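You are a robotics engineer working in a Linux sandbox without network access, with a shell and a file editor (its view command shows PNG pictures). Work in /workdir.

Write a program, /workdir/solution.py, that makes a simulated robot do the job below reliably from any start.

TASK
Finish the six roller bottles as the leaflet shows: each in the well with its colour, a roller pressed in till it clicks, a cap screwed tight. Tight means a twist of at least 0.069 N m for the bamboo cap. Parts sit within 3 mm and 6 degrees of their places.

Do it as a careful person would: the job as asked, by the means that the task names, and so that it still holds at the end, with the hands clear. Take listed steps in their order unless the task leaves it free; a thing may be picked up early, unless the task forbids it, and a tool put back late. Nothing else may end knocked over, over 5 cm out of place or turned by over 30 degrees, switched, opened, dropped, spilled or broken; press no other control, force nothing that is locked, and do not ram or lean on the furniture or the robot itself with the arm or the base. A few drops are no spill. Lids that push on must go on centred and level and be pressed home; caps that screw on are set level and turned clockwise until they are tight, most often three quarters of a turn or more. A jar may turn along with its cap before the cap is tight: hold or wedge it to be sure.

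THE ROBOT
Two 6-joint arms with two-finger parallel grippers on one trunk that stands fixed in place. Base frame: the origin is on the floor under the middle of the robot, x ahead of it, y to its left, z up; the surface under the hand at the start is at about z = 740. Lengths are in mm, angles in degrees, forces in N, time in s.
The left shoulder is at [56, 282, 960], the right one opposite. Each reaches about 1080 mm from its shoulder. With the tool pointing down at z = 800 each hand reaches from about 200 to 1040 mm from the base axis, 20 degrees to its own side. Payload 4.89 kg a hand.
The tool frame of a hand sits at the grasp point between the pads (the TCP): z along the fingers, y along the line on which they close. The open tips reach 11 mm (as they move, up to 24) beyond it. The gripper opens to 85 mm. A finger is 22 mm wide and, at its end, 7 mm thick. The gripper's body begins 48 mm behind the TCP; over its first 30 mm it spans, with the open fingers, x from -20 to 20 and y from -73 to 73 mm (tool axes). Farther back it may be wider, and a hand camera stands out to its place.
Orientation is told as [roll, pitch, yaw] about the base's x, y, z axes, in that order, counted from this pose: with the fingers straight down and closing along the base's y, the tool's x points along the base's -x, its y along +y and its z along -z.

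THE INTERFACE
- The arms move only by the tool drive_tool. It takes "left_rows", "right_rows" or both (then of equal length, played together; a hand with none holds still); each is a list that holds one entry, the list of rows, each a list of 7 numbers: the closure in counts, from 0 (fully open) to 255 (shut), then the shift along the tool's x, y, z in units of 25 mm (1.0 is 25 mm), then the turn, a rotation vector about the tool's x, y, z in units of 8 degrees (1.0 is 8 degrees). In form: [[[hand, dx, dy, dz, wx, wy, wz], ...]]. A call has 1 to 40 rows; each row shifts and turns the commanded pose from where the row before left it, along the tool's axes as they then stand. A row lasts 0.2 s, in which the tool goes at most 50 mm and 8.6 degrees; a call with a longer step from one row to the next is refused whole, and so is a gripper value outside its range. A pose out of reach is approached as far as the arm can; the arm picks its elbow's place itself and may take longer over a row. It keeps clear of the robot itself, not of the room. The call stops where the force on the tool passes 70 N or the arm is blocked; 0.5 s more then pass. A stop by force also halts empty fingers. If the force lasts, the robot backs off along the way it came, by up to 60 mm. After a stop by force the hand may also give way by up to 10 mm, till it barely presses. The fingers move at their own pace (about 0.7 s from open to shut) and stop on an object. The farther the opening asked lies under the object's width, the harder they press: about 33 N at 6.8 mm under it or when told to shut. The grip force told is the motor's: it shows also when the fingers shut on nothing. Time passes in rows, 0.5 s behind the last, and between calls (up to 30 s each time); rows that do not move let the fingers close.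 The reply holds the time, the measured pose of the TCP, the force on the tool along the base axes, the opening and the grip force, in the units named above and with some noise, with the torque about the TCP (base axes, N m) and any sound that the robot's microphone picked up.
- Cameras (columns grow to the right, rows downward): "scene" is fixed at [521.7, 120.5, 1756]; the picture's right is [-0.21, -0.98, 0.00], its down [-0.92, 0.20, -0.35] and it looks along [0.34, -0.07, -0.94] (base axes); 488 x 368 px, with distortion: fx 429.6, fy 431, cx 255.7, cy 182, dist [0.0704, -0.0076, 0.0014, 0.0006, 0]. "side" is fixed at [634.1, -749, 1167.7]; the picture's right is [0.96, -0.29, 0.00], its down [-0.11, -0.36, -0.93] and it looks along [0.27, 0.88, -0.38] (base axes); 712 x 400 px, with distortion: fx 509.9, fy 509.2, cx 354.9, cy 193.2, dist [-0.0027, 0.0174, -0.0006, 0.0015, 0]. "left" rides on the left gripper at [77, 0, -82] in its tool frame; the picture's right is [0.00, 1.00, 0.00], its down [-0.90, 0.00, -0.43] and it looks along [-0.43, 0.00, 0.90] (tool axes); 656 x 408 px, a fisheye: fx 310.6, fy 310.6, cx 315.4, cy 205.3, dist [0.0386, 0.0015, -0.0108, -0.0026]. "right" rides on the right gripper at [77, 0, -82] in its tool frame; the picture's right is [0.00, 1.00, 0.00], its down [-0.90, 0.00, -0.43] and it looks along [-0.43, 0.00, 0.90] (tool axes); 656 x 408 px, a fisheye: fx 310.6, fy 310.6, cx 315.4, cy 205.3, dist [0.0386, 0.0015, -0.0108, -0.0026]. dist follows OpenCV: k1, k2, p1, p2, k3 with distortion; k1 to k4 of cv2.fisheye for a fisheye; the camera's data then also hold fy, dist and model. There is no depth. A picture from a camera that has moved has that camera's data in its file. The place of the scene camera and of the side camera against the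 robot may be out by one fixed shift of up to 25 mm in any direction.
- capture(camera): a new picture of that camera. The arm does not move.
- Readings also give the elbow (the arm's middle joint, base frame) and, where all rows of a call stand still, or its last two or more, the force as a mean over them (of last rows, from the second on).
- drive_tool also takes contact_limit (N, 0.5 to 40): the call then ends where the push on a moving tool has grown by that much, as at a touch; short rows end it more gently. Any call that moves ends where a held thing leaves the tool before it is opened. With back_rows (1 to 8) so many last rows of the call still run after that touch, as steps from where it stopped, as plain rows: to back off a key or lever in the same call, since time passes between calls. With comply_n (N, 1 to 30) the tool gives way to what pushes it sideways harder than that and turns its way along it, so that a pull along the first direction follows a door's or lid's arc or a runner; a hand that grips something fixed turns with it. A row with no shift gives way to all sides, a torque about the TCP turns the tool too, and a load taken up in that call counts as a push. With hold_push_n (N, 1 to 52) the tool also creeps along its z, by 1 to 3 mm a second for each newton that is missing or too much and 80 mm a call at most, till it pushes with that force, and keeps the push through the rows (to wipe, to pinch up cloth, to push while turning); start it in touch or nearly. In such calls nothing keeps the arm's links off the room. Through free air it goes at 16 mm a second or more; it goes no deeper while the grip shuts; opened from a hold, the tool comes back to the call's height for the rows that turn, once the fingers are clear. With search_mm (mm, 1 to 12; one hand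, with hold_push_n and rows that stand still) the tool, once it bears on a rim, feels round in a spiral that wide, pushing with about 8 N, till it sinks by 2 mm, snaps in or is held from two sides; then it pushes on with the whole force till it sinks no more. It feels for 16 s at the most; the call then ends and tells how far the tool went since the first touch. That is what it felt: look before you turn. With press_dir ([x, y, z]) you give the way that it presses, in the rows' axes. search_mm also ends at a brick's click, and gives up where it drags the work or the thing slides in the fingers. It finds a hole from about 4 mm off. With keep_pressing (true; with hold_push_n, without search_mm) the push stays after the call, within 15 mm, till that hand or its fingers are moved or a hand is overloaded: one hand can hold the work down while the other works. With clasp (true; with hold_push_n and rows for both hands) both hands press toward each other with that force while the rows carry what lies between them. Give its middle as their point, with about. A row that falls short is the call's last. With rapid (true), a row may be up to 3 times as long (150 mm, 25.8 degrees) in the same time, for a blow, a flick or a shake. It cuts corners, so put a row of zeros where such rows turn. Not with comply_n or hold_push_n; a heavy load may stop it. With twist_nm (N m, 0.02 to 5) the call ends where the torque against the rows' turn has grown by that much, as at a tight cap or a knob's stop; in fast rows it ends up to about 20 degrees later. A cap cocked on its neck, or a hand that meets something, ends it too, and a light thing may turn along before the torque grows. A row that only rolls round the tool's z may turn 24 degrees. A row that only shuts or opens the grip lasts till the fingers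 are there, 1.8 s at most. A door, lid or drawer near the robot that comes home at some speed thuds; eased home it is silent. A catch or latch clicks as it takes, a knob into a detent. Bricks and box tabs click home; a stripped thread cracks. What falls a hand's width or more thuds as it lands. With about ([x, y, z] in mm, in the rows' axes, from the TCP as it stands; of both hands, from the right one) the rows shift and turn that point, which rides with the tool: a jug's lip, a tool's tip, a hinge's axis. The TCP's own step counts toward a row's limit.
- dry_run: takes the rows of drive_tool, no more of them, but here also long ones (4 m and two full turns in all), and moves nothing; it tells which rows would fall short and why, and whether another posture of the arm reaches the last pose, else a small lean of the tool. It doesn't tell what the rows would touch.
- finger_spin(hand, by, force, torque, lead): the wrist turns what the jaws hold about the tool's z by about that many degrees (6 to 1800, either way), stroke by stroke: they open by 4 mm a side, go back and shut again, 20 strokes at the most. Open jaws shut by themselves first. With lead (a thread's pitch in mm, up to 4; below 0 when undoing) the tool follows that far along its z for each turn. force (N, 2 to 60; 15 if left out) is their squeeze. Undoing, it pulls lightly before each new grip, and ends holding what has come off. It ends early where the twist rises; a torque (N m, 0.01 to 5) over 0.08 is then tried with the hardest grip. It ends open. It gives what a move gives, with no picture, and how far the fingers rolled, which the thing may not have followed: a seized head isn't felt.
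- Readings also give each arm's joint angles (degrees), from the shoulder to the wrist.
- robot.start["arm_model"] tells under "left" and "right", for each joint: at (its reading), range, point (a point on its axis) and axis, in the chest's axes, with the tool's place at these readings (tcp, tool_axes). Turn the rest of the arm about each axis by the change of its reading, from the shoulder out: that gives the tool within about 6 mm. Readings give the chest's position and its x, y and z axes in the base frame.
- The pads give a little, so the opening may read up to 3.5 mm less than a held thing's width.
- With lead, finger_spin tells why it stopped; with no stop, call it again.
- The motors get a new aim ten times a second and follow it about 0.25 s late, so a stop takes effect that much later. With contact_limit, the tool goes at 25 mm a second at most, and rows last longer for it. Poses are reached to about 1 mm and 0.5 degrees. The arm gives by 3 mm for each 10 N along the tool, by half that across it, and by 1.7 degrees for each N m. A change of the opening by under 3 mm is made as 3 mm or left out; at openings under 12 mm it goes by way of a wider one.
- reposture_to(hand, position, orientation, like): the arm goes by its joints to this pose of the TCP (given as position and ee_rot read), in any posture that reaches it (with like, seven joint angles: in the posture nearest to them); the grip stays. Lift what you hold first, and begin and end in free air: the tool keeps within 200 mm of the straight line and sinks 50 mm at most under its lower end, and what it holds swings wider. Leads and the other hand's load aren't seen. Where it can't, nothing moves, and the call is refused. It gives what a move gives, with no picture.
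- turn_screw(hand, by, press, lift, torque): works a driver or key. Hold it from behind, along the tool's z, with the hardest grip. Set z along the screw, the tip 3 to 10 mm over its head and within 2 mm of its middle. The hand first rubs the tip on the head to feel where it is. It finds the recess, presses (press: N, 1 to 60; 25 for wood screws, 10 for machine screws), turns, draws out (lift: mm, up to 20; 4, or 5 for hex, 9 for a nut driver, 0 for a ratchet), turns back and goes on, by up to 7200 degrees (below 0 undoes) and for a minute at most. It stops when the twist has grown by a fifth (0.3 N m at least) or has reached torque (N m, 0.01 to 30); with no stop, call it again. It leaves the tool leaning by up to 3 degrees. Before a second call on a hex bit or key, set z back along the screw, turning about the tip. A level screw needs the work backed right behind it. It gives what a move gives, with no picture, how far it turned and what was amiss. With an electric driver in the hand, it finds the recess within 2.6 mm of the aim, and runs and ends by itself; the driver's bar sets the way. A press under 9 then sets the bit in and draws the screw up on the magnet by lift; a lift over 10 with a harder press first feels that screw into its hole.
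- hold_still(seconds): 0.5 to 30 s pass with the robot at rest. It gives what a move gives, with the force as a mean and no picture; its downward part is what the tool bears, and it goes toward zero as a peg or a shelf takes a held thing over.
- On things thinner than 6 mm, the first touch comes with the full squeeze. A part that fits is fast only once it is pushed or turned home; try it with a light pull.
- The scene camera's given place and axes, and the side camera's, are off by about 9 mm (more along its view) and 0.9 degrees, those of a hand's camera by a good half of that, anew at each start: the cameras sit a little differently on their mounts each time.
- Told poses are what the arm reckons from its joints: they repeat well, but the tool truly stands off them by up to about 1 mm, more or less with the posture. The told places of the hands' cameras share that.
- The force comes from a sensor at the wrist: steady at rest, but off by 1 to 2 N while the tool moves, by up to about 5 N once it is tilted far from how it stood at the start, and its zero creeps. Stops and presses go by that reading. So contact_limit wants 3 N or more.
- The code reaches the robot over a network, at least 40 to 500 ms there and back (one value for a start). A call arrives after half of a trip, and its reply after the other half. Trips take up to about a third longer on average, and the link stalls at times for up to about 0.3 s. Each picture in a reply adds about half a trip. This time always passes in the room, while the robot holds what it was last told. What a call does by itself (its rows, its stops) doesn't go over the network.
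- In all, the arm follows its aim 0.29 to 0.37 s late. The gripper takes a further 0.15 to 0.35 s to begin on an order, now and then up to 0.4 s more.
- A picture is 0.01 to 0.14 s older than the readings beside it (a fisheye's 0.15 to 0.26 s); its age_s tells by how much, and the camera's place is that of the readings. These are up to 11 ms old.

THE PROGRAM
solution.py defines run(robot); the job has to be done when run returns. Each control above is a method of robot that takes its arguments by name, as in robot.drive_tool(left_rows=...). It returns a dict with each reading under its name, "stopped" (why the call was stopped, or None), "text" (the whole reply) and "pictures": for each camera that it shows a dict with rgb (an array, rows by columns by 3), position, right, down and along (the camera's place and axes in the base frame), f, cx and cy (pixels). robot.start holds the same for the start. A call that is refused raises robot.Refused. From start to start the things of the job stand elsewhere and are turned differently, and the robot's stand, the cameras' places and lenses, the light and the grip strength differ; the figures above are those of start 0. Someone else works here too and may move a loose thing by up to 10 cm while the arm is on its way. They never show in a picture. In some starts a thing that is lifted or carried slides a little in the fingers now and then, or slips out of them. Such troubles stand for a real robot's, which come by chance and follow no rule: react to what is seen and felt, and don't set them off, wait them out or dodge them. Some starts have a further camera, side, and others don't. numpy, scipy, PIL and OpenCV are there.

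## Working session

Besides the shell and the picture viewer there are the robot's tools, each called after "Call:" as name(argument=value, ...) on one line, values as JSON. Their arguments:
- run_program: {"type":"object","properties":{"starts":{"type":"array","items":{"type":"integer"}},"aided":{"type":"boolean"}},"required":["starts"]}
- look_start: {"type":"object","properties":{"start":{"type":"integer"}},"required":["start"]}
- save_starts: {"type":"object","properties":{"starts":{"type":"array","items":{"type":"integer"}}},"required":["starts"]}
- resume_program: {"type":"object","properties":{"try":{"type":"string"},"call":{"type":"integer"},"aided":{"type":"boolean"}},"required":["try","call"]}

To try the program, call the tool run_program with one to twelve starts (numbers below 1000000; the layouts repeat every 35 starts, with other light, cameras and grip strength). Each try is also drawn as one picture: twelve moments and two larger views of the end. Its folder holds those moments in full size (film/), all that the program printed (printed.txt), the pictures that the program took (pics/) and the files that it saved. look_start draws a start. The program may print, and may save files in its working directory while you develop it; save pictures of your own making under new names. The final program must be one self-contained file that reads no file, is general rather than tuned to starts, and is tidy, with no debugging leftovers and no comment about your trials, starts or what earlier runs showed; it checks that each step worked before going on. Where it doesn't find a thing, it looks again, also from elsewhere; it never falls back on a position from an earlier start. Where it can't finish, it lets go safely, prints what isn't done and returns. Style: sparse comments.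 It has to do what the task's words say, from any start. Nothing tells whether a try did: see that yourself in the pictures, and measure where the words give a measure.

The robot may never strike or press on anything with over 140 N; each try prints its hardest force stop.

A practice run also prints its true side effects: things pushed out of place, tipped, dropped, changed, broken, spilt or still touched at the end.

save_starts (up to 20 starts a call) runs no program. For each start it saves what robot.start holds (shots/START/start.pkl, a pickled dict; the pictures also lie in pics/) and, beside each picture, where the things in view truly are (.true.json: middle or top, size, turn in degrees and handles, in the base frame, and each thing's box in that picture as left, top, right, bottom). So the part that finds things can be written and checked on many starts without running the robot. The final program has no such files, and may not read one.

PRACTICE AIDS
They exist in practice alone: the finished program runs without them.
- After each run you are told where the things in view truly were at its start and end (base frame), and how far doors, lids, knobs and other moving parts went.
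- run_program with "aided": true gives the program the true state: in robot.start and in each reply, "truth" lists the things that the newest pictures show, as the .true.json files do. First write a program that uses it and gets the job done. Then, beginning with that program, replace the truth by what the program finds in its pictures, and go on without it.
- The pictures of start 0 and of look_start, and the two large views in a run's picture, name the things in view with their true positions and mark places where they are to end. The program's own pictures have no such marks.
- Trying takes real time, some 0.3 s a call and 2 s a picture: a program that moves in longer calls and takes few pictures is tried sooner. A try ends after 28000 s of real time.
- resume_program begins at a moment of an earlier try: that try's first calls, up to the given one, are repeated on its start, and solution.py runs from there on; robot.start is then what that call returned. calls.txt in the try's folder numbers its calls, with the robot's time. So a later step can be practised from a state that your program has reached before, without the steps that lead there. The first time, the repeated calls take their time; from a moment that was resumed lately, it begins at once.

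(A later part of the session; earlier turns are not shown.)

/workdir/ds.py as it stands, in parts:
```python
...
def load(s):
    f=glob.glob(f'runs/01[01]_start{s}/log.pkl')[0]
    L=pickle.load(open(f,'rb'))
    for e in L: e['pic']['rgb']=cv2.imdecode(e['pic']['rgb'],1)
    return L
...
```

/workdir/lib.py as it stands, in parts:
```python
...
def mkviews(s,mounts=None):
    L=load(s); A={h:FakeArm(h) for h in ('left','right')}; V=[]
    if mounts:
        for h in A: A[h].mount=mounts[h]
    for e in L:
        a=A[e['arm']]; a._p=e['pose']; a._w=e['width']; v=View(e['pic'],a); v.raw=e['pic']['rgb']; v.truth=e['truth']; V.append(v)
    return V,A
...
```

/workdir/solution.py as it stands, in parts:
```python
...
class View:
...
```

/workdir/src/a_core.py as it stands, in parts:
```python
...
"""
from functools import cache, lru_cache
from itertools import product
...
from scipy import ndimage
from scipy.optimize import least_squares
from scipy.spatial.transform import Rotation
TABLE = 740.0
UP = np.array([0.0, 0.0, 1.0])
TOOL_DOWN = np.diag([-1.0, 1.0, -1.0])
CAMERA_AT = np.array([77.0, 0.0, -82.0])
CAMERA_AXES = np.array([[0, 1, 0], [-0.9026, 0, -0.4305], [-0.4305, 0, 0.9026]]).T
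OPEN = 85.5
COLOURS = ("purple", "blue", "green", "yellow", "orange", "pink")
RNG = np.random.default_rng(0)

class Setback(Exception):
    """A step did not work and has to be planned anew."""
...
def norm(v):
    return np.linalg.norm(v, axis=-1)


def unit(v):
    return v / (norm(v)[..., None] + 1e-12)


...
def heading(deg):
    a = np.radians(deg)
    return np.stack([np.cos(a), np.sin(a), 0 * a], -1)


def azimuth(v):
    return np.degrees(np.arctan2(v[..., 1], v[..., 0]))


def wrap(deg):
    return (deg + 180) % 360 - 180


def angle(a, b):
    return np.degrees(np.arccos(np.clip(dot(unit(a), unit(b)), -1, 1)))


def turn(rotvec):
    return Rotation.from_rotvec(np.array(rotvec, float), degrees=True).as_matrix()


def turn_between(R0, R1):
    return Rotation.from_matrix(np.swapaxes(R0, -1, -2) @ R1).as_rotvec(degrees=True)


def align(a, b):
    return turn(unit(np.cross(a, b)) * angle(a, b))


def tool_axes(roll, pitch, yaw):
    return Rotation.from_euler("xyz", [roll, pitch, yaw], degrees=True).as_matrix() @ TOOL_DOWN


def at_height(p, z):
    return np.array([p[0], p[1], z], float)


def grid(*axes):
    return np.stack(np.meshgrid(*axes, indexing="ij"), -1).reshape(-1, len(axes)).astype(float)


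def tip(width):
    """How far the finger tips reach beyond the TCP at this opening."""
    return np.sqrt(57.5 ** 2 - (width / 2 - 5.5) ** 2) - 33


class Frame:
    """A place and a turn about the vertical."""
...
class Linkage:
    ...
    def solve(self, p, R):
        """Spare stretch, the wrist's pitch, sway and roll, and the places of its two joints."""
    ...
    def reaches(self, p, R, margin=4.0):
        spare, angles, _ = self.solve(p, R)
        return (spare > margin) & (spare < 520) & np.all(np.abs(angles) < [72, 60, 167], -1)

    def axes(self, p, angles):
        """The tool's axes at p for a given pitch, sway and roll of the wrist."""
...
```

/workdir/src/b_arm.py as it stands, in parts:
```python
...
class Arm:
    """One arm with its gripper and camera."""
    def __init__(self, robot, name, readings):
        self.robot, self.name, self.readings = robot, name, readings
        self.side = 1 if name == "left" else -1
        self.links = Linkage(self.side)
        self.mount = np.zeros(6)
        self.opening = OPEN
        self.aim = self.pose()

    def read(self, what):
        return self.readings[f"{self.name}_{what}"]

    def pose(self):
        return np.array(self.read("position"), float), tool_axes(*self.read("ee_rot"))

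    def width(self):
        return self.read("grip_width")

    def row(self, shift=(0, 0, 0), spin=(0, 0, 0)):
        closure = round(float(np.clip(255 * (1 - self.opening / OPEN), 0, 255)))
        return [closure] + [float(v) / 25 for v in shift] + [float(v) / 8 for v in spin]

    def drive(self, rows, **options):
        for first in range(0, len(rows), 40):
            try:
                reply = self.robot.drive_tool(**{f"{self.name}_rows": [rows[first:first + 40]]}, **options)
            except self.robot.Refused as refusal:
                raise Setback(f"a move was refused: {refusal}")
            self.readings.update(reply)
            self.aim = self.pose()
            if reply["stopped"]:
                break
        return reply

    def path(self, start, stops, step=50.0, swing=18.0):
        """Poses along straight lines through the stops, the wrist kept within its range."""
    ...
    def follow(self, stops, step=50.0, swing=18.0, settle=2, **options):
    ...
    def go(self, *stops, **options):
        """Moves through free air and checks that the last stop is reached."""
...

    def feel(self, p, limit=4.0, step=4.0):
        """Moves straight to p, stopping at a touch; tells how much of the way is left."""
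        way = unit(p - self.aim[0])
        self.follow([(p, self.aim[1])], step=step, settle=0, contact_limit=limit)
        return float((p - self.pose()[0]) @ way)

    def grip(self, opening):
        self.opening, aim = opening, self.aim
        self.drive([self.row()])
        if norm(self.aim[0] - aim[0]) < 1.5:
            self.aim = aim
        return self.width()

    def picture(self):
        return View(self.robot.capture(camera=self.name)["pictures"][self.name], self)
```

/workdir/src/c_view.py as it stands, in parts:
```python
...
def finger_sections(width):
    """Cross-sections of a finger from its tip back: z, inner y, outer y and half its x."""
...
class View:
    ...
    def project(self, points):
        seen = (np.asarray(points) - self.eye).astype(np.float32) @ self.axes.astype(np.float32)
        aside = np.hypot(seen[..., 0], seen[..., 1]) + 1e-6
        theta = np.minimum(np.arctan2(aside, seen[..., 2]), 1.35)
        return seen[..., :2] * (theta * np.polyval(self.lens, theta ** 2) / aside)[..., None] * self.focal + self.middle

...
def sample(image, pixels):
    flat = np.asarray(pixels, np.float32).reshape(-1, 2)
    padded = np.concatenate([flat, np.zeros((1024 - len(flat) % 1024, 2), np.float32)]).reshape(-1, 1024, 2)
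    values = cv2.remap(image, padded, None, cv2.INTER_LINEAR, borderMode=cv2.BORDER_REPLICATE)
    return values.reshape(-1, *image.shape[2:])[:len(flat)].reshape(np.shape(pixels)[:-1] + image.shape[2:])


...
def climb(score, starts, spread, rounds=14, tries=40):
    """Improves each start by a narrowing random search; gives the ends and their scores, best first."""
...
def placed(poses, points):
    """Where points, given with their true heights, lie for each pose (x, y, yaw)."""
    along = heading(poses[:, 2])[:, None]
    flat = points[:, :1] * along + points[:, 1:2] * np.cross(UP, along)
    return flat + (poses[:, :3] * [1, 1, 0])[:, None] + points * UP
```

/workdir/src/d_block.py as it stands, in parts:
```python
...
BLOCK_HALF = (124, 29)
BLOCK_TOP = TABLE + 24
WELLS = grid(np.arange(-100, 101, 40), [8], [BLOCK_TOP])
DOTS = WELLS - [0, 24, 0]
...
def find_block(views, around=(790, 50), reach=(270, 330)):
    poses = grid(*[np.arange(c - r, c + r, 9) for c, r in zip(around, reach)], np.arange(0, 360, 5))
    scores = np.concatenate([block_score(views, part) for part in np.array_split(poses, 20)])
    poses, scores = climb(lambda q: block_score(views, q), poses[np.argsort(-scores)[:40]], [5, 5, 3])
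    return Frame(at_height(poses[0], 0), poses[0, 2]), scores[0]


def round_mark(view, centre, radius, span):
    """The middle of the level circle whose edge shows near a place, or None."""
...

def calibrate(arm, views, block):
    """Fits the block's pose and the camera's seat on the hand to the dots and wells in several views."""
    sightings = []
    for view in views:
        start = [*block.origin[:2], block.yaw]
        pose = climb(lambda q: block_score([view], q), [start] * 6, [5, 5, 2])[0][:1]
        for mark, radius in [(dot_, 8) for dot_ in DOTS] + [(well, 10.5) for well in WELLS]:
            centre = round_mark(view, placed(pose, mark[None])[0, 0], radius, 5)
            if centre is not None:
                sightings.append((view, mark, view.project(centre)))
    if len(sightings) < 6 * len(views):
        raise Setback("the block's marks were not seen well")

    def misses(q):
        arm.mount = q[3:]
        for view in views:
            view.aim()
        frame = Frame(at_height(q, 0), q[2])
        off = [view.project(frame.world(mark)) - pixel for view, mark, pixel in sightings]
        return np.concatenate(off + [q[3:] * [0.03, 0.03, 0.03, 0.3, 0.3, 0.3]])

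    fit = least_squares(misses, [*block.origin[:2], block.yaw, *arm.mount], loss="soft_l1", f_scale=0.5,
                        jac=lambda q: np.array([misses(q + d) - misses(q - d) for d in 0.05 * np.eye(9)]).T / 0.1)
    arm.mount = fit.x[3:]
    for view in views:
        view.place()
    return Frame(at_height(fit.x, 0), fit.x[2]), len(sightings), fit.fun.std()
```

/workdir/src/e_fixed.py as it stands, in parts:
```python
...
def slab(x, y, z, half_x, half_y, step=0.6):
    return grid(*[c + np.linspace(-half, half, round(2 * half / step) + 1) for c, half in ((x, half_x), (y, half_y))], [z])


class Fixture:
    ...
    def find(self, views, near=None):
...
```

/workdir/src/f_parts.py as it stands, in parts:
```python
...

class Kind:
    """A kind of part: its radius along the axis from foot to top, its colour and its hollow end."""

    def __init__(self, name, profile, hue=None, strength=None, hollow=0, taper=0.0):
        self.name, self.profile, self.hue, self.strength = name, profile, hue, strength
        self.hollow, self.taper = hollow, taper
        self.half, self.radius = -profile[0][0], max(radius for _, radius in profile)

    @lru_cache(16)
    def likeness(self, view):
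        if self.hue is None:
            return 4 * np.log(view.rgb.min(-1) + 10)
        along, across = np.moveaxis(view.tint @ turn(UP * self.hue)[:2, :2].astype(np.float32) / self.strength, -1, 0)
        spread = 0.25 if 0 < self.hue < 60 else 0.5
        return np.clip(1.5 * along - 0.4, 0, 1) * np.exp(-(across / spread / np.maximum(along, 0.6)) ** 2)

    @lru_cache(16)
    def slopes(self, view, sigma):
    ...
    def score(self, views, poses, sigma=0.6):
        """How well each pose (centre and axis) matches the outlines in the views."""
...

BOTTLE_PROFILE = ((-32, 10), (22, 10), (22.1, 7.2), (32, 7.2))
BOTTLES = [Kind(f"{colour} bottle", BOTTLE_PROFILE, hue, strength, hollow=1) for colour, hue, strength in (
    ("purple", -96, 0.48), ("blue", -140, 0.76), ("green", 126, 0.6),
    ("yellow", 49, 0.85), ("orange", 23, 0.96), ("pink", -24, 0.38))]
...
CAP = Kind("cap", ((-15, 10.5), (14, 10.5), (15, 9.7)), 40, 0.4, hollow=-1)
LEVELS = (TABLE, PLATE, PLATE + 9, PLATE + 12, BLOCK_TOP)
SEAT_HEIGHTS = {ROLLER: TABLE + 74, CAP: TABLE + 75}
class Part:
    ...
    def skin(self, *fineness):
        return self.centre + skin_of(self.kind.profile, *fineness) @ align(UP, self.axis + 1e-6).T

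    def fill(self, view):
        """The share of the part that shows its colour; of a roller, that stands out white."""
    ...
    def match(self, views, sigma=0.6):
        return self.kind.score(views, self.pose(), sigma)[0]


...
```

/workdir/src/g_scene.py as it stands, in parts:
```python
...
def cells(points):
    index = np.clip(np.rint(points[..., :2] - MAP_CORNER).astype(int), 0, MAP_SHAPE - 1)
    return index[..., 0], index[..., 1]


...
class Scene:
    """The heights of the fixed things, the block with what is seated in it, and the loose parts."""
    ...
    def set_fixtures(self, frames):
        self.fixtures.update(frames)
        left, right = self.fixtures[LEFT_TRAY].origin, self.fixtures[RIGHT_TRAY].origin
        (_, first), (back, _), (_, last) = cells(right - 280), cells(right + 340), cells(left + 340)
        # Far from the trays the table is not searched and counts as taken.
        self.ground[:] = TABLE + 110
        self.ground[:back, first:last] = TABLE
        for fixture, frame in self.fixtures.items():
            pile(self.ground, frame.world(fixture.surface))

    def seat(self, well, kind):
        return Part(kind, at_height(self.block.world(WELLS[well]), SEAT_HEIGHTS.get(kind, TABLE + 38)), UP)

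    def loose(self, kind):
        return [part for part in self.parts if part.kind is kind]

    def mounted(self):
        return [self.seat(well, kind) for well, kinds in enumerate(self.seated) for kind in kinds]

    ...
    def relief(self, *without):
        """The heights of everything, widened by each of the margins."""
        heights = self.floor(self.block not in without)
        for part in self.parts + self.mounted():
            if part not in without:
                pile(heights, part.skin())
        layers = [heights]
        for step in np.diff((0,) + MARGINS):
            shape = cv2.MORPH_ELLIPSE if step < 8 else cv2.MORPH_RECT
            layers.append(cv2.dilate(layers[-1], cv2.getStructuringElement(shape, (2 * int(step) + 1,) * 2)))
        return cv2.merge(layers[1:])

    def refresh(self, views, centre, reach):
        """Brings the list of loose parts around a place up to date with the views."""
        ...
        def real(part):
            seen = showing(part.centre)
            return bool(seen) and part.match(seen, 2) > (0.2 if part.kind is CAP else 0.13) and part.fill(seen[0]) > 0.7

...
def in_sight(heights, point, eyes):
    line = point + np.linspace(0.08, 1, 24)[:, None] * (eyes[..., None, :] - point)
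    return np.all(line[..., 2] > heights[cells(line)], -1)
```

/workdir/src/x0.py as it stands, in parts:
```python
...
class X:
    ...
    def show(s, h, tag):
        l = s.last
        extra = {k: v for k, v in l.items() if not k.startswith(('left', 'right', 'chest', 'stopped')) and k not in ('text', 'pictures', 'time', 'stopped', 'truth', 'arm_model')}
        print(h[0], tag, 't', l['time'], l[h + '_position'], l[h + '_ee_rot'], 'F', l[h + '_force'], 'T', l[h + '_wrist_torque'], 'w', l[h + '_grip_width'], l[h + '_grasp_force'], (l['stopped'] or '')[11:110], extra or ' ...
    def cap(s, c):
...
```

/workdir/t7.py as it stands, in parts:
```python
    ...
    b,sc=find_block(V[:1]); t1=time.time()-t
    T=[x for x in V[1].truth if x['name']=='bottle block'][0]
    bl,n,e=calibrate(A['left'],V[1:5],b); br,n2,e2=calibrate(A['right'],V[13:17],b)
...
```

```bash
cd /workdir && cat > src/h_plan.py <<'E'


# ---------------------------------------------------------------- planning

WRIST_UNDERSIDE = slab(0, 0, -55, 52, 52, 17)


def box_points(xs, ys, zs):
    return grid(*[np.linspace(low, high, int((high - low) / 13) + 2) for low, high in (xs, ys, zs)])


@cache
def hand_points(width):
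    """Points on the hand in its tool frame, and how each moves as the fingers part."""
    sections = finger_sections(width)[::-1]
    finger = []
    for z in np.append(sections[:, 0], np.arange(-62, sections[-3, 0] - 3, 9)):
        inner, outer, half = (np.interp(z, sections[:, 0], column) for column in sections.T[1:])
        finger.append(grid(np.linspace(-half, half, 5), np.linspace(inner, outer, int((outer - inner) / 14) + 2), [z]))
    fingers = np.concatenate(finger + [points * [1, -1, 1] for points in finger])
    body = np.concatenate([box_points((-20, 20), (-20, 20), (-43, -42)), box_points((-22, 22), (-72, 72), (-98, -86)),
                           box_points((36, 103), (-20, 20), (-120, -81)), box_points((-60, -30), (-20, 20), (-124, -81))]
                          + [42 * heading(np.arange(0, 360, 20.0)) - UP * z for z in (95, 115, 140, 170)])
    return np.concatenate([fingers, body]), np.concatenate([np.sign(fingers) * [0, 1, 0], 0 * body])


def gaps(relief, arm, p, R, points):
    """How far hand and wrist stay above each layer of the relief, for each pose."""
    wrist = (arm.links.solve(p, R)[2][:, :, None] + WRIST_UNDERSIDE).reshape(len(p), -1, 3)
    world = np.concatenate([p[:, None] + points @ np.swapaxes(R, 1, 2), wrist], 1)
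    return (world[..., 2:].astype(np.float32) - relief[cells(world)]).min(1)


def comfort(arm, p, R):
    """A merit that falls as the arm nears the end of its reach or of its wrist's range."""
    spare, angles, _ = arm.links.solve(p, R)
    reached = arm.links.reaches(p, R) & arm.links.reaches(p + 40 * UP, R)
    return np.where(reached, np.interp(spare, [4, 25], [-0.5, 0]) - norm(angles / [70, 60, 220]) ** 4 / 2, -100)


def viewpoint(relief, arm, target, direction, distance, roll=None):
    """A pose from which the hand's camera sees the target from about that direction."""
    count = 3000
    toward = unit(unit(direction) + RNG.normal(size=(count, 3)) * RNG.uniform(0, 0.8, (count, 1)) ** 2)
    bearing = unit(RNG.uniform([-0.2, -0.25, 1], [0.2, -0.08, 1], (count, 3))) @ CAMERA_AXES.T
    R = turn(toward * RNG.uniform(-180, 180, (count, 1))) @ align(bearing, -toward)
    stretch = RNG.uniform(0, 0.8, count) ** 2
    eyes = target + distance * (1 + stretch[:, None]) * toward
    p = eyes - R @ CAMERA_AT
    angles, now = arm.links.solve(p, R)[1], arm.links.solve(*arm.aim)[1]
    cost = angle(toward, direction) / 5 + 6 * stretch + norm(angles[:, :2]) / 50
    cost += np.abs(angles[:, 2] - now[2]) / 100 if roll is None else np.abs(angles[:, 2] - roll) / 20
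    cost += 100 * ~(arm.links.reaches(p, R, 12) & (R[:, 2, 2] < -0.55))
    best = np.argsort(cost)[:400]
    cost = cost[best] + 100 * (gaps(relief, arm, p[best], R[best], arm.points())[:, 3] < 25)
    cost += 5 * ~in_sight(relief[..., 0], target, eyes[best])
    if cost.min() > 100:
        raise Setback("there is no place to look from")
    return p[best[cost.argmin()]], R[best[cost.argmin()]]


def route(relief, arm, p, R):
    """Stops that lead to a pose within the arm's reach and over everything on the table."""
    start, best = arm.aim, (-np.inf, None)
    for rise, back in (None, 0), (0, 0), (30, 20), (70, 20), (50, 70), (130, 50), (70, 150), (180, 150), (180, 280):
        stops = [(p, R)]
        if rise is not None:
            top = max(start[0][2], p[2]) + rise
            stops = [(at_height(q - back * unit(q - arm.links.base), top), Q) for q, Q in (start, (p, R))] + stops
        ps, Rs = map(np.array, zip(*arm.path(start, stops, 20, 8)))
        if arm.links.solve(ps, Rs)[0][1:].min() > 2:
            room = gaps(relief, arm, ps, Rs, arm.points())[:, 3]
            spare = room.min() - min(18, room[0] - 1, room[-1] - 1)
            if spare >= 0:
                return stops
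            best = max(best, (spare, stops), key=lambda option: option[0])
    if best[0] < -12:
        raise Setback("there is no free way")
    return best[1]


Grasp = namedtuple("Grasp", "merit arm p R opening bite direct")


def plan_grasp(relief, arm, part, by_ends, shunned=()):
    """The best way to take a part by its sides or its ends; a direct grasp can also mount it."""
    kind = part.kind
    width = 2 * (kind.half if by_ends else kind.radius)
    points, parting = hand_points(width)
    stations = np.linspace(*kind.grip, 28)[:, None]
    base = azimuth(part.axis) + 90 * by_ends

    def inside(spots):
        return np.minimum(11 - np.abs(spots[..., 0]), tip(width) - spots[..., 2])

    def lay_out(q):
        yaw, pitch, station, aside, depth, gap = q.T
        skew = (yaw + 90) % 180 - 90
        R = tool_axes(0, pitch.clip(-58, 58), base + yaw - skew.clip(-10, 10))
        axis, gap = part.axis @ R, gap.clip(1.5, 6)
        across = np.abs(axis[:, 1]).clip(0, 1)
        along = np.sqrt(1 - across ** 2)
        opening = 2 * (kind.half * across + kind.radius * along + gap)
        centre = (np.stack([aside, 0 * yaw, tip(width) - depth], 1) - station[:, None] * axis) * [1, 0, 1]
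        p = part.centre - (R @ centre[..., None])[..., 0]
        room = gaps(relief, arm, p, R, points + parting * (opening - width)[:, None, None] / 2)
        lift = (1.3 - room[:, :1]).clip(0)
        p, centre, room = p + lift * UP, centre - lift * R[:, 2], room + lift

        depths = inside(centre[:, None] + stations * axis[:, None] * (not by_ends))
        bite, span = depths.max(1), (depths / 2).clip(0, 1).mean(1) * np.ptp(kind.grip)
        slant = np.degrees(np.arctan2(axis[:, 0], -axis[:, 2]))
        foot = centre[:, None] + kind.bare[0] * axis[:, None]
        foot = foot + np.linspace(-1, 1, 21)[:, None] * kind.bare[1] * np.cross(axis, [0, 1, 0])[:, None]
        direct = (np.abs(slant) < 51) & (across < 0.1) & (bite > 2.5) & (span > 6) & (inside(foot).max(1) < 0)
        merit = (np.interp(bite, [-30, -3, -2, 1.5, 4, 9], [-30, -6, -2, 2, 3, 3.3])
                 + np.interp(span, [0, 9, 22], [0, 0.6, 1]) * (not by_ends)
                 + direct * np.interp(slant, [-51, -45, 0, 45, 51], [1.3, 1.5, 1.8, 1.8, 1.6])
                 + np.interp(gap, [1.5, 3, 6], [0, 1, 1.4])
                 + np.interp(room[:, 1], [-3, 0], [0, 1.2]) + np.interp(room[:, 2], [-30, -10, 0], [0, 0.4, 0.7])
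                 - 3 * (along if by_ends else across) - np.abs(pitch) / 150 + comfort(arm, p, R)
                 - 20 * (centre[:, 2] - kind.half * np.abs(axis[:, 2]) < -22) - 20 * (opening > OPEN)
                 - 2 * ((np.abs(slant) > 140) & (not by_ends)))
        for failed in shunned:
            merit -= 2 * (norm(turn_between(failed, R)) < 25)
        return merit, p, R, opening, bite, direct

    count, upright = 500, abs(part.axis[2]) > 0.95
    yaws = 180 * RNG.integers(0, 2, count) + RNG.uniform(-1, 1, count) ** (1 if upright else 3) * (90 if upright else 45)
    starts = np.column_stack([yaws, RNG.uniform([-58, kind.grip[0], -8, 2, 1], [58, kind.grip[1], 8, 12, 7], (count, 5))])
    starts = starts[np.argsort(-lay_out(starts)[0])[:6]]
    best, _ = climb(lambda q: lay_out(q)[0], starts, [12, 12, 5, 5, 4, 2.5], 12, 16)
    merit, *rest = (value[0] for value in lay_out(best[:1]))
    return Grasp(merit, arm, *rest)


def plan_release(relief, arm, held, place, rise, yaws=None):
    """The tool pose that brings a held part's centre to a place, its axis rising by so many degrees."""
    pitches = np.arange(-56, 56.1, 0.25)
    rises = 90 - angle(tool_axes(0, pitches, 0) @ held.axis, UP)
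    pitch = pitches[np.argmin(np.abs(rises - rise) + 0.01 * np.abs(pitches))]
    R = tool_axes(0, pitch, np.arange(0, 360, 7.5) if yaws is None else yaws)
    p = place - R @ held.centre
    room = gaps(relief, arm, p, R, hand_points(round(arm.width()) + 9)[0])
    merit = comfort(arm, p, R) + room.clip(-10, 2) @ [0.3, 0.2, 0.05, 0.02]
    if merit.max() < -50:
        raise Setback("the place is out of reach")
    return p[merit.argmax()], R[merit.argmax()]


def free_room(relief):
    return cv2.distanceTransform((relief[..., 0] <= TABLE).astype(np.uint8), cv2.DIST_L2, 3)


def spare_spot(relief, arm):
    spots = grid(np.arange(560, 720, 10), arm.side * np.arange(-100, 500, 10), [TABLE])
    merit = free_room(relief)[cells(spots)].clip(0, 100) - 0.08 * norm(spots - [610, arm.side * 270, TABLE])
    return spots[merit.argmax()]


def work_place(relief, block):
    """Free table, crosswise in front of the robot, where both hands reach every well."""
    poses = grid(np.arange(560, 670, 10), np.arange(-60, 130, 10), [90 if wrap(block.yaw) > 0 else -90])
    room = free_room(relief)[cells(placed(poses, slab(0, 0, 0, *BLOCK_HALF, 10)))].min(1)
    best = poses[np.argmax(room.clip(0, 70) - 0.1 * norm(poses[:, :2] - [620, 60]))]
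    return Frame(at_height(best, 0), best[2])


def plan_block_grasp(relief, arm, frames, stations):
    """The best hold across the block for taking it through the frames: merit, arm and tool poses."""
    options = grid(stations, np.arange(-50, 51, 10), [0, 180], [4, 10])
    R = tool_axes(0, options[:, 1], options[:, 2])
    tips = options[:, :1] * [1, 0, 0] + UP * (TABLE + options[:, 3:] + 11 * np.abs(R[:, 2, :1]))
    p = tips - tip(2 * BLOCK_HALF[1]) * R[..., 2]
    merits = []
    for frame in frames:
        pose = frame.world(p), frame.axes @ R
        merits.append(comfort(arm, *pose) + gaps(relief, arm, *pose, hand_points(70)[0]).clip(-5, 1) @ [2, 0.3, 0.2, 0.05])
    merit = np.min(merits, 0) - np.abs(options) @ [0.01, 0.01, 0, 0.05]
    best = merit.argmax()
    return merit[best], arm, [(frame.world(p[best]), frame.axes @ R[best]) for frame in frames]


def plan_slide(relief, block, home):
    """Frames along which the block slides over free table to its home, or close to it."""
    room, outline = free_room(relief), slab(0, 0, 0, *BLOCK_HALF, 12)
    start = np.array([*block.origin[:2], block.yaw])
    goal = np.array([*home.origin[:2], block.yaw + wrap(home.yaw - block.yaw)])
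    steps = np.linspace(0, 1, 13)[:, None]

    def way(q):
        via, end = q[:, None, :3], goal + q[:, None, 3:]
        return np.concatenate([start + steps * (via - start), via + steps[1:] * (end - via)], 1)

    def merit(q):
        poses = way(q)
        free = room[cells(placed(poses.reshape(-1, 3), outline))].min(1).reshape(len(q), -1)
        length = norm(np.diff(poses, axis=1) * [1, 1, 2]).sum(1)
        return (free.min(1).clip(0, 12) + 0.5 * free.clip(0, 25).mean(1) - 0.5 * norm(q[:, 3:] * [1, 1, 2])
                - 0.01 * length - (550 - q[:, 0]).clip(0))

    vias = grid(np.arange(560, 760, 30), goal[1] + np.arange(-80, 81, 20), np.linspace(start[2], goal[2], 4))
    starts = np.hstack([vias, 0 * vias])
    best, _ = climb(merit, starts[np.argsort(-merit(starts))[:4]], [20, 20, 10, 5, 5, 2], tries=25)
    return [Frame(at_height(pose, 0), pose[2]) for pose in way(best[:1])[0]]
E
cat > src/i_job.py <<'E'


# ---------------------------------------------------------------- the job

class Job:
    def __init__(self, robot):
        readings = dict(robot.start)
        self.left, self.right = self.arms = [Arm(robot, name, readings) for name in ("left", "right")]
        self.arm = self.right
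        self.scene = Scene()
        self.home = None
        self.order = list(BOTTLES)
        self.done = set()
        self.failures = []

    # ---- moving

    def travel(self, p, R, **pace):
        self.arm.go(*route(self.scene.relief(), self.arm, p, R), **pace)

    def above(self, p, R, least=0):
        """The place over p at which the hand and its load clear everything."""
        room = gaps(self.scene.relief(), self.arm, p[None], R[None], self.arm.points())[0, 3]
        p = p + UP * np.clip(22 - room, least, 130)
        for _ in range(10):
            if self.arm.links.solve(p, R)[0] < 4:
                p = p - 3 * unit((p - self.arm.links.base) * [1, 1, 0])
        return p

    def rise(self, least=0):
        p, R = self.arm.aim
        self.arm.go((self.above(p, R, least), R), step=20)

    def park(self):
        self.arm.opening = OPEN
        self.travel(np.array([480.0, 450 * self.arm.side, 1050]), TOOL_DOWN, step=70)

    def use(self, arm):
        if arm is not self.arm:
            self.park()
            self.arm = arm

    def nearer(self, point):
        return min(self.arms, key=lambda arm: norm(point - arm.links.base) - 100 * (arm is self.arm))

    # ---- looking

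    def look(self, target, direction=UP, distance=300, roll=None, past=None):
        if self.arm.held is None:
            self.arm.opening = OPEN
        pose = viewpoint(self.scene.relief(past), self.arm, np.asarray(target, float), direction, distance, roll)
        self.travel(*pose, step=70)
        return self.arm.picture()

    def overview(self):
        """Finds the trays, the leaflet and the block from high up."""
        self.use(self.left)
        views = []
        for y, yaw in ((330, 0), (120, -15), (-80, -25)):
            self.travel(np.array([730, y, 1080]) + RNG.uniform(-25, 25, 3), tool_axes(0, -5, yaw), step=70)
            views.append(self.arm.picture())
        self.scene.set_fixtures({LEFT_TRAY: LEFT_TRAY.find(views[:2]), LEAFLET: LEAFLET.find(views),
                                 RIGHT_TRAY: RIGHT_TRAY.find(views[1:])})
        self.scene.block = find_block(views)

    def calibrate(self, arm):
        self.use(arm)
        self.locate_block()
        block = self.scene.block
        middle = at_height(block.origin, BLOCK_TOP)
        back = unit((arm.links.base - middle) * [1, 1, 0])
        aside = np.cross(UP, back)
        views = [self.look(middle, UP + lean, distance, roll) for lean, distance, roll in (
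            (0.5 * aside, 250, -100), (0.8 * back, 250, 0), (-0.5 * aside, 250, 70), (0 * UP, 320, 150))]
        self.scene.block = calibrate(arm, views, block)
        if not any(self.scene.seated):
            self.order = dot_colours(views, self.scene.block)

    def locate_block(self):
        for distance in (240, 380, 240):
            known = self.scene.block
            view = self.look(at_height(known.origin, BLOCK_TOP), UP - 0.3 * known.axes[:, 1], distance)
            block = track_block(view, known)
            if block is None:
                with suppress(Setback):
                    self.scene.block = find_block([view], known.origin, (170, 170))
            elif distance < 300:
                self.scene.block = block
                return
        raise Setback("the block was not found")

    def survey(self, arm):
        """Lists the loose parts on that arm's side of the table."""
        self.use(arm)
        tray_kind = LEFT_TRAY if arm is self.left else RIGHT_TRAY
        middle = at_height(self.scene.fixtures[tray_kind].origin, TABLE)
        offsets = np.array([(-190, -200), (-20, -170), (130, -90), (150, 110), (0, 0), (-30, 150), (-170, 20)])
        views = [self.look(middle + at_height(offset * [1, arm.side] + RNG.uniform(-20, 20, 2), 0), UP - [0.12, 0, 0], 280)
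                 for offset in offsets]
        self.scene.set_fixtures({kind: kind.find(views, self.scene.fixtures[kind]) for kind in (tray_kind, LEAFLET)})
        self.scene.refresh(views, middle - [30, 50 * arm.side, 0], (330, 360))

    def inspect(self, part):
        """Measures a part from close by, and follows it if it has been moved."""
        kind, spot, views = part.kind, part.centre, []
        distance = 240 if kind in BOTTLES else 175
        self.use(self.nearer(spot))
        for attempt in range(4):
            back = unit((self.arm.links.base - spot) * [1, 1, 0])
            lean = unit(part.axis * [1, 1, 0] + 0.05 * back)
            lean = np.cross(UP, lean) if kind is not CAP else lean
            lean = lean * np.sign(lean @ back + 1e-6) * (-1) ** attempt * (0.4 if kind is ROLLER else 0.75)
            views = views[:1] + [self.look(spot, UP + slant, distance, past=part) for slant in (lean, -0.2 * lean)]
            if part in self.scene.parts:
                self.scene.parts.remove(part)
            self.scene.refresh(views, spot, 125)
            found = [other for other in self.scene.loose(kind) if norm(other.centre - spot) < 130]
            if not found:
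                break
            part = min(found, key=lambda other: norm(other.centre - spot))
            if norm(part.centre - spot) > 25 or min(part.match([view], 1.5) for view in views) < 0.3 * part.score:
                spot, views = part.centre, []
            elif part.lead > 0.08 * part.score or attempt > 1:
                return part
        raise Setback(f"the {kind.name} is not where it was seen")

    def check_held(self, view):
        """Measures how the part sits between the fingers."""
        held = self.arm.held
        self.arm.check_grip()
        start = np.array([held.centre[0], held.centre[2], azimuth(held.axis[[0, 2]])])
        p, R = view.tool

        def in_tool(q):
            return np.insert(q[:, :2], 1, 0, axis=1), heading(q[:, 2])[:, [0, 2, 1]]

        def merit(q):
            centre, axis = in_tool(q)
            doubt = np.log1p(np.sum(((q - start) / [1.5, 1.5, 3]) ** 2, 1))
            return held.kind.score([view], np.hstack([p + centre @ R.T, axis @ R.T]), 1.2) - 0.012 * doubt

        best, _ = climb(merit, start + RNG.normal(size=(12, 3)) * np.linspace(0, 1, 12)[:, None] * [5, 5, 15], [2, 2, 6])
        self.arm.held = Part(held.kind, *(value[0] for value in in_tool(best)))

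    # ---- taking and leaving parts

    def choose(self, kind):
        first = self.left if kind in BOTTLES else self.right
        for arm in (None, first, self.arms[first is self.left]):
            if arm:
                self.survey(arm)
            if self.scene.loose(kind):
                return min(self.scene.loose(kind), key=lambda part: part.centre[0] + 400 * len(self.failed_at(part)))
        raise Setback(f"no {kind.name} was found")

    def failed_at(self, part):
        return [R for centre, R in self.failures if norm(centre - part.centre) < 8]

    def best_grasp(self, part, *ignored):
        relief, grasps = self.scene.relief(part, *ignored), []
        for arm, by_ends in product(sorted(self.arms, key=lambda arm: arm is not self.arm), (False, True)):
            if not (by_ends and abs(part.axis[2]) > 0.5):
                grasps.append(plan_grasp(relief, arm, part, by_ends, self.failed_at(part)))
                if grasps[-1].merit > 5.5:
                    break
        return max(grasps, key=lambda grasp: grasp.merit)

    def fetch(self, kind):
        """Ends with a part of this kind in the hand, held so that it can be mounted."""
        part = self.choose(kind)
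        for _ in range(5):
            part = wanted = self.inspect(part)
            grasp = self.best_grasp(part)
            if grasp.merit < 3:
                for other in [other for other in self.scene.parts if 0 < norm(other.centre - part.centre) < 75]:
                    if self.best_grasp(part, other).merit > grasp.merit + 1.5 and self.best_grasp(other).merit > 3:
                        part = self.inspect(other)
                        grasp = self.best_grasp(part)
                        break
            self.pick(part, grasp)
            if grasp.direct and part is wanted:
                return
            moved = self.set_down()
            part = moved if part is wanted else wanted
        raise Setback(f"the {kind.name} could not be taken the right way round")

    def pick(self, part, grasp):
        self.failures.append((part.centre, grasp.R))
        if grasp.merit < -3:
            raise Setback(f"there is no room to take the {part.kind.name}")
        self.use(grasp.arm)
        arm, p, R = grasp.arm, grasp.p, grasp.R
        arm.opening = grasp.opening
        self.travel(self.above(p, R, 30), R)
        room = gaps(self.scene.relief(), arm, p[None], R[None], arm.points())[0, 2]
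        arm.go((p + UP * np.clip(6 - room, 12, 60), R), step=25, settle=1)
        short = arm.lower(p - UP * np.clip(2 - grasp.bite, 0, 1.5))
        if short > max(grasp.bite, 2.5):
            raise Setback(f"the fingers met something beside the {part.kind.name}")
        p, R = arm.pose()
        axis = part.axis @ R
        by_ends = abs(axis[1]) > 0.7
        arm.grip(0)
        self.scene.parts.remove(part)
        arm.held = Part(part.kind, (part.centre - p) @ R * [1, 0, 1], axis * ([0, 1, 0] if by_ends else [1, 0, 1]))
        arm.last_seen = part
        arm.check_grip()
        self.rise(30)
        arm.check_grip()

    def set_down(self):
        """Lays the held part on free table, or stands it there if it is held from above."""
        arm, held, relief = self.arm, self.arm.held, self.scene.relief()
        rise = 0 if abs(held.axis[2]) < 0.87 else -90 * np.sign(held.axis[2])
        place = spare_spot(relief, arm) + UP * (held.kind.half if rise else held.kind.radius)
        p, R = plan_release(relief, arm, held, place, rise)
        self.travel(self.above(p, R), R)
        arm.check_grip()
        arm.go((p + 9 * UP, R), step=25, settle=1)
        arm.lower(p - UP)
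        p, R = arm.pose()
        part = Part(held.kind, p + R @ held.centre, R @ held.axis, 0.2)
        arm.release()
        self.scene.parts.append(part)
        self.rise(20)
        return part

    # ---- the steps of the leaflet

    def mount(self, well, kind):
        """Sets a bottle into its well, or a roller or a cap loosely onto its bottle."""
        self.fetch(kind)
        arm, scene = self.arm, self.scene
        entry, rest = kind.entry
        for attempt in range(3):
            p, R = plan_release(scene.relief(well), arm, arm.held, scene.seat(well, kind).centre, 90)
            self.travel(self.above(p, R, entry + 25), R)
            view = arm.picture()
            self.check_held(view)
            block = track_block(view, scene.block)
            if block is None:
                self.locate_block()
            else:
                scene.block = block
            yaw = azimuth(R[:, 1]) - 90
            p, R = plan_release(scene.relief(well), arm, arm.held, scene.seat(well, kind).centre, 90, [yaw])
            if angle(R @ arm.held.axis, UP) > 3:
                raise Setback(f"the {kind.name} has turned in the fingers")
            if block is None:
                self.travel(self.above(p, R, entry + 25), R)
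            arm.go((p + UP * (entry + 6), R), step=25)
            arm.lower(p + UP * (rest - 3))
            if arm.pose()[0][2] - p[2] > rest + 3.5:
                arm.push(8, search_mm=4)
            arm.check_grip()
            if arm.pose()[0][2] - p[2] < rest + 3.5:
                arm.last_seen = scene.seat(well, kind)
                arm.release()
                scene.seated[well].append(kind)
                self.rise(20)
                return
            self.rise(entry)
        raise Setback(f"the {kind.name} did not go in")

    def missing(self, well, why):
        kind = self.scene.seated[well].pop()
        self.arm.lost = self.scene.seat(well, kind)
        raise Setback(f"the {kind.name} {why}")

    def seat_bottle(self, well):
        if not self.scene.seated[well]:
            self.mount(well, self.order[well])
        bottle = self.scene.seat(well, self.order[well])
        view = self.look(bottle.centre, UP - 0.6 * self.scene.block.axes[:, 1], 230)
        if bottle.fill(view) < 0.5:
            self.missing(well, "does not stand in its well")

    def over_well(self, well, opening, roll):
        """Brings the hand over a well, pointing down; gives the place for the finger tips at the table."""
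        arm = self.arm
        arm.opening = opening
        p = at_height(self.scene.block.world(WELLS[well]), TABLE + tip(opening))
        R = arm.links.axes(p, [0, 0, roll])
        self.travel(p + UP * 118, R)
        return p, R

    def press_roller(self, well):
        if ROLLER not in self.scene.seated[well]:
            self.mount(well, ROLLER)
        else:
            self.locate_block()
        arm = self.arm
        p, R = self.over_well(well, 0, 0)
        ball = p + UP * 84.3
        arm.go((ball + 9 * UP, R), step=25, settle=1)
        height = arm.lower(ball - 5 * UP) - 5
        if height < -3.5:
            self.missing(well, "is not on its bottle")
        if height > 6:
            raise Setback("the roller stands too high")
        for force in (28, 50):
            if "snap" not in arm.sounds:
                arm.push(force)
        self.rise(20)

    def screw_cap(self, well):
        if CAP not in self.scene.seated[well]:
            self.mount(well, CAP)
        else:
            self.locate_block()
        arm = self.arm
        p, R = self.over_well(well, 31, -156)
        p = p + UP * 84
        arm.lower(p)
        for stroke in range(6):
            if abs(arm.grip(0) - 20.3) > 2:
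                self.missing(well, "is not on its bottle")
            twist = arm.screw(13, 24, twist_nm=0.08)
            if twist > 0.06:
                twist = arm.screw(4, 6, base=True)
            arm.unload()
            arm.grip(27)
            if twist > 0.1:
                self.rise(25)
                return
            arm.go((p - UP * min(2 * stroke + 2, 4), R), swing=24)
        raise Setback("the cap did not get tight")

    def take_block(self, frames, stations, relief):
        merit, arm, poses = max((plan_block_grasp(relief, arm, frames, stations) for arm in self.arms),
                                key=lambda plan: plan[0] + 0.3 * (plan[1] is self.arm))
        if merit < -2:
            raise Setback("there is no room to take the block")
        self.use(arm)
        p, R = poses[0]
        arm.opening = 72
        self.travel(self.above(p, R), R)
        arm.go((p + 28 * UP, R), step=25, settle=1)
        if arm.lower(p) > 4 or abs(arm.grip(0) - 2 * BLOCK_HALF[1]) > 4:
            raise Setback("the fingers missed the block")
        return poses

    def bring_block(self):
        self.locate_block()
        scene = self.scene
        self.home = self.home or scene.block
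        relief = scene.relief(scene.block)
        goal = work_place(relief, scene.block)
        (p0, R0), (p, R) = self.take_block([scene.block, goal], np.arange(-40, 41, 10), relief)
        arm = self.arm
        arm.load = (scene.block.world(slab(0, 0, TABLE - 5, *BLOCK_HALF, 12)) - p0) @ R0
        try:
            self.rise()
            self.travel(self.above(p, R), R, step=35, swing=12)
            arm.lower(p - UP)
            if arm.width() > 50:
                scene.block = goal
        finally:
            arm.load = None
        arm.grip(76)
        self.rise()
        if scene.block is not goal:
            raise Setback("the block slipped out")

    def return_block(self):
        self.locate_block()
        scene = self.scene
        for _ in range(3):
            if norm(scene.block.origin - self.home.origin) < 25 and abs(wrap(scene.block.yaw - self.home.yaw)) < 12:
                return
            frames = plan_slide(scene.relief(scene.block, *range(6)), scene.block, self.home)
            poses = self.take_block(frames, [-112, -104, -96, 96, 104, 112], scene.relief(scene.block))
            self.arm.follow(poses[1:], step=15, swing=6)
            self.arm.grip(72)
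            scene.block = frames[-1]
            self.rise()
            self.locate_block()
        raise Setback("the block is not back in its place")

    # ---- the whole

    def recover(self):
        """Frees the hand after a setback and looks for what may have been dropped."""
        arm = self.arm
        if arm.held is None:
            arm.grip(min(max(arm.width() + 8, arm.opening), OPEN))
        self.rise(10)
        if arm.held is not None:
            self.set_down()
        if arm.lost is not None:
            lost, arm.lost = arm.lost, None
            for spot in (at_height(arm.aim[0], TABLE), at_height(lost.centre, TABLE)):
                views = [self.look(spot, UP + [lean, 0, 0], 270) for lean in (-0.35, 0.2)]
                self.scene.refresh(views, spot, 170)

    def insist(self, what, step, *args, tries=6):
        for _ in range(tries):
            try:
                step(*args)
                return True
            except Setback as trouble:
                print(f"{what}: {trouble}")
            for _ in range(3):
                with suppress(Setback):
                    self.recover()
                    break
        return False

    def work(self):
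        """Does the job and gives a list of what is not done."""
        for step, *args in ((self.overview,), (self.calibrate, self.left), (self.survey, self.left),
                            (self.calibrate, self.right), (self.survey, self.right), (self.bring_block,)):
            if not self.insist("getting ready", step, *args, tries=4):
                return ["all six bottles"]
        undone, wells = [], list(range(6))
        for name, step, arm in (("seating", self.seat_bottle, self.left), ("roller", self.press_roller, self.right),
                                ("cap", self.screw_cap, None)):
            if arm:
                self.insist("getting ready", self.calibrate, arm, tries=2)
            for well in list(wells):
                what = f"{self.order[well].name}, {name}"
                if not self.insist(what, step, well, tries=8):
                    undone.append(what)
                    wells.remove(well)
        if not self.insist("putting the block back", self.return_block, tries=3):
            undone.append("putting the block back")
        return undone


def run(robot):
    job = Job(robot)
    undone = job.work()
    job.insist("clearing the hand", job.park, tries=3)
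    print("Not done: " + "; ".join(undone) if undone else "All six bottles are finished.")
E
python - <<'E'
s=open('/workdir/src/a_core.py').read()
s=s.replace("from functools","from collections import namedtuple\nfrom contextlib import suppress\nfrom functools")
s=s.replace("turn(unit(np.cross(a, b)) * angle(a, b))","turn(unit(np.cross(a, b)) * angle(a, b)[..., None])")
s=s.replace('''    return Rotation.from_euler("xyz", [roll, pitch, yaw], degrees=True).as_matrix() @ TOOL_DOWN''','''    angles = np.stack(np.broadcast_arrays(roll, pitch, yaw), -1)
    return Rotation.from_euler("xyz", angles, degrees=True).as_matrix() @ TOOL_DOWN''')
s=s.replace('COLOURS = ("purple", "blue", "green", "yellow", "orange", "pink")\n','')
open('/workdir/src/a_core.py','w').write(s)

s=open('/workdir/src/b_arm.py').read()
s=s.replace("        self.aim = self.pose()\n\n    def read","        self.aim = self.pose()\n        self.held = self.load = self.last_seen = self.lost = None\n        self.sounds = \"\"\n\n    def read")
s=s.replace("            self.aim = self.pose()\n            if reply","            self.sounds += str(reply.get(\"heard\") or \"\")\n            self.aim = self.pose()\n            if reply")
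s=s.replace('''            if reply["stopped"]:
                raise Setback(f"the {self.name} arm was''','''            if reply["stopped"]:
                self.check_grip()
                raise Setback(f"the {self.name} arm was''')
a=s.index("    def feel("); b=s.index("    def grip(")
s=s[:a]+'''    def lower(self, p):
        """Moves slowly to p until a touch holds the tool twice; tells how much of the way is left."""
        way, R, left = unit(p - self.aim[0]), self.aim[1], np.inf
        for _ in range(5):
            reply = self.follow([(p, R)], step=2.5, settle=0, contact_limit=4)
            before, left = left, float((p - self.pose()[0]) @ way)
            if not reply["stopped"] or left < 0.7 or before - left < 0.7:
                break
        return left

    def push(self, force, **options):
        down = [float(v) for v in -self.aim[1][2]]
        self.drive([self.row()] * 8, hold_push_n=force, press_dir=down, **options)
        self.unload()

    def unload(self):
        """Takes back the give of the arm under a downward push."""
        self.drive([self.row(self.aim[1][2] * 0.4 * max(self.read("force")[2] - 3, 0))])

    def screw(self, rows, step, base=False, **options):
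        if not base:
            self.free_twist = self.read("wrist_torque")[2]
        reply = self.drive([self.row()] * 3 + [self.row(spin=UP * step)] * rows, hold_push_n=20, **options)
        return max(self.read("wrist_torque")[2] - self.free_twist, 0.08 * bool(reply["stopped"]))

    def release(self):
        self.held = None
        self.grip(min(self.width() + 10, OPEN))

    def check_grip(self):
        if self.held is not None:
            kind = self.held.kind
            if not -3.5 < self.width() - 2 * (kind.half if abs(self.held.axis[1]) > 0.7 else kind.radius) < 1.5:
                self.lost = self.last_seen
                self.held = None
                raise Setback(f"the {kind.name} is not in the fingers")

    def points(self):
        """The hand with its load, in the tool frame."""
        loaded = self.held is not None or self.load is not None
        points = hand_points(round(self.width() if loaded else self.opening))[0]
        return np.concatenate([points, self.load if self.held is None else self.held.skin(7, 8)]) if loaded else points

'''+s[b:]
open('/workdir/src/b_arm.py','w').write(s)

s=open('/workdir/src/d_block.py').read()
s=s.replace("    return Frame(at_height(poses[0], 0), poses[0, 2]), scores[0]","    if scores[0] < 0.25:\n        raise Setback(\"the block was not found\")\n    return Frame(at_height(poses[0], 0), poses[0, 2])")
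s=s.replace(", len(sightings), fit.fun.std()","")
s=s.replace('''        for mark, radius in [(dot_, 8) for dot_ in DOTS] + [(well, 10.5) for well in WELLS]:
            centre = round_mark(view, placed(pose, mark[None])[0, 0], radius, 5)
            if centre is not None:
                sightings.append((view, mark, view.project(centre)))
    if len(sightings) < 6 * len(views):''','''        sightings += [(view, mark, view.project(centre))
                      for mark, centre in sight_marks(view, Frame(at_height(pose, 0), pose[2]))]
    if len(sightings) < 3 * len(views):''').replace("[5, 5, 2])[0][:1]","[5, 5, 2])[0][0]")
s=s.replace('''def calibrate(''','''def sight_marks(view, block):
    marks = [(mark, 8) for mark in DOTS] + [(mark, 10.5) for mark in WELLS]
    seen = [(mark, round_mark(view, block.world(mark), radius, 5)) for mark, radius in marks]
    return [(mark, centre) for mark, centre in seen if centre is not None]


def track_block(view, block):
    """The block's exact pose, or None if it does not show about where it was."""
    seen = np.array(sight_marks(view, block))
    if len(seen) < 3 or np.ptp(seen[:, 0, 0]) < 70:
        return None
    fit = least_squares(lambda q: (placed(q[None], seen[:, 0])[0] - seen[:, 1]).ravel(),
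                        [*block.origin[:2], block.yaw], loss="cauchy", f_scale=0.4)
    return Frame(at_height(fit.x, 0), fit.x[2]) if np.sum(norm(fit.fun.reshape(-1, 3)) < 1) >= 3 else None


def calibrate(''')
s=s.replace("q[3:] * [0.03, 0.03, 0.03, 0.3, 0.3, 0.3]","q[3:] * [0.05, 0.05, 0.05, 1, 1, 1]")
open('/workdir/src/d_block.py','w').write(s)

s=open('/workdir/src/f_parts.py').read()
a=s.index("class Kind:"); b=s.index("    @lru_cache(16)\n    def likeness")
s=s[:a]+'''@dataclass(eq=False)
class Kind:
    """A kind of part. Stations run along its axis, from its centre toward its top."""

    name: str
    profile: tuple  # station and radius, from foot to top
    grip: tuple  # the stations between which the pads can hold it
    bare: tuple  # the station that the pads must leave bare for mounting, and how far to the sides
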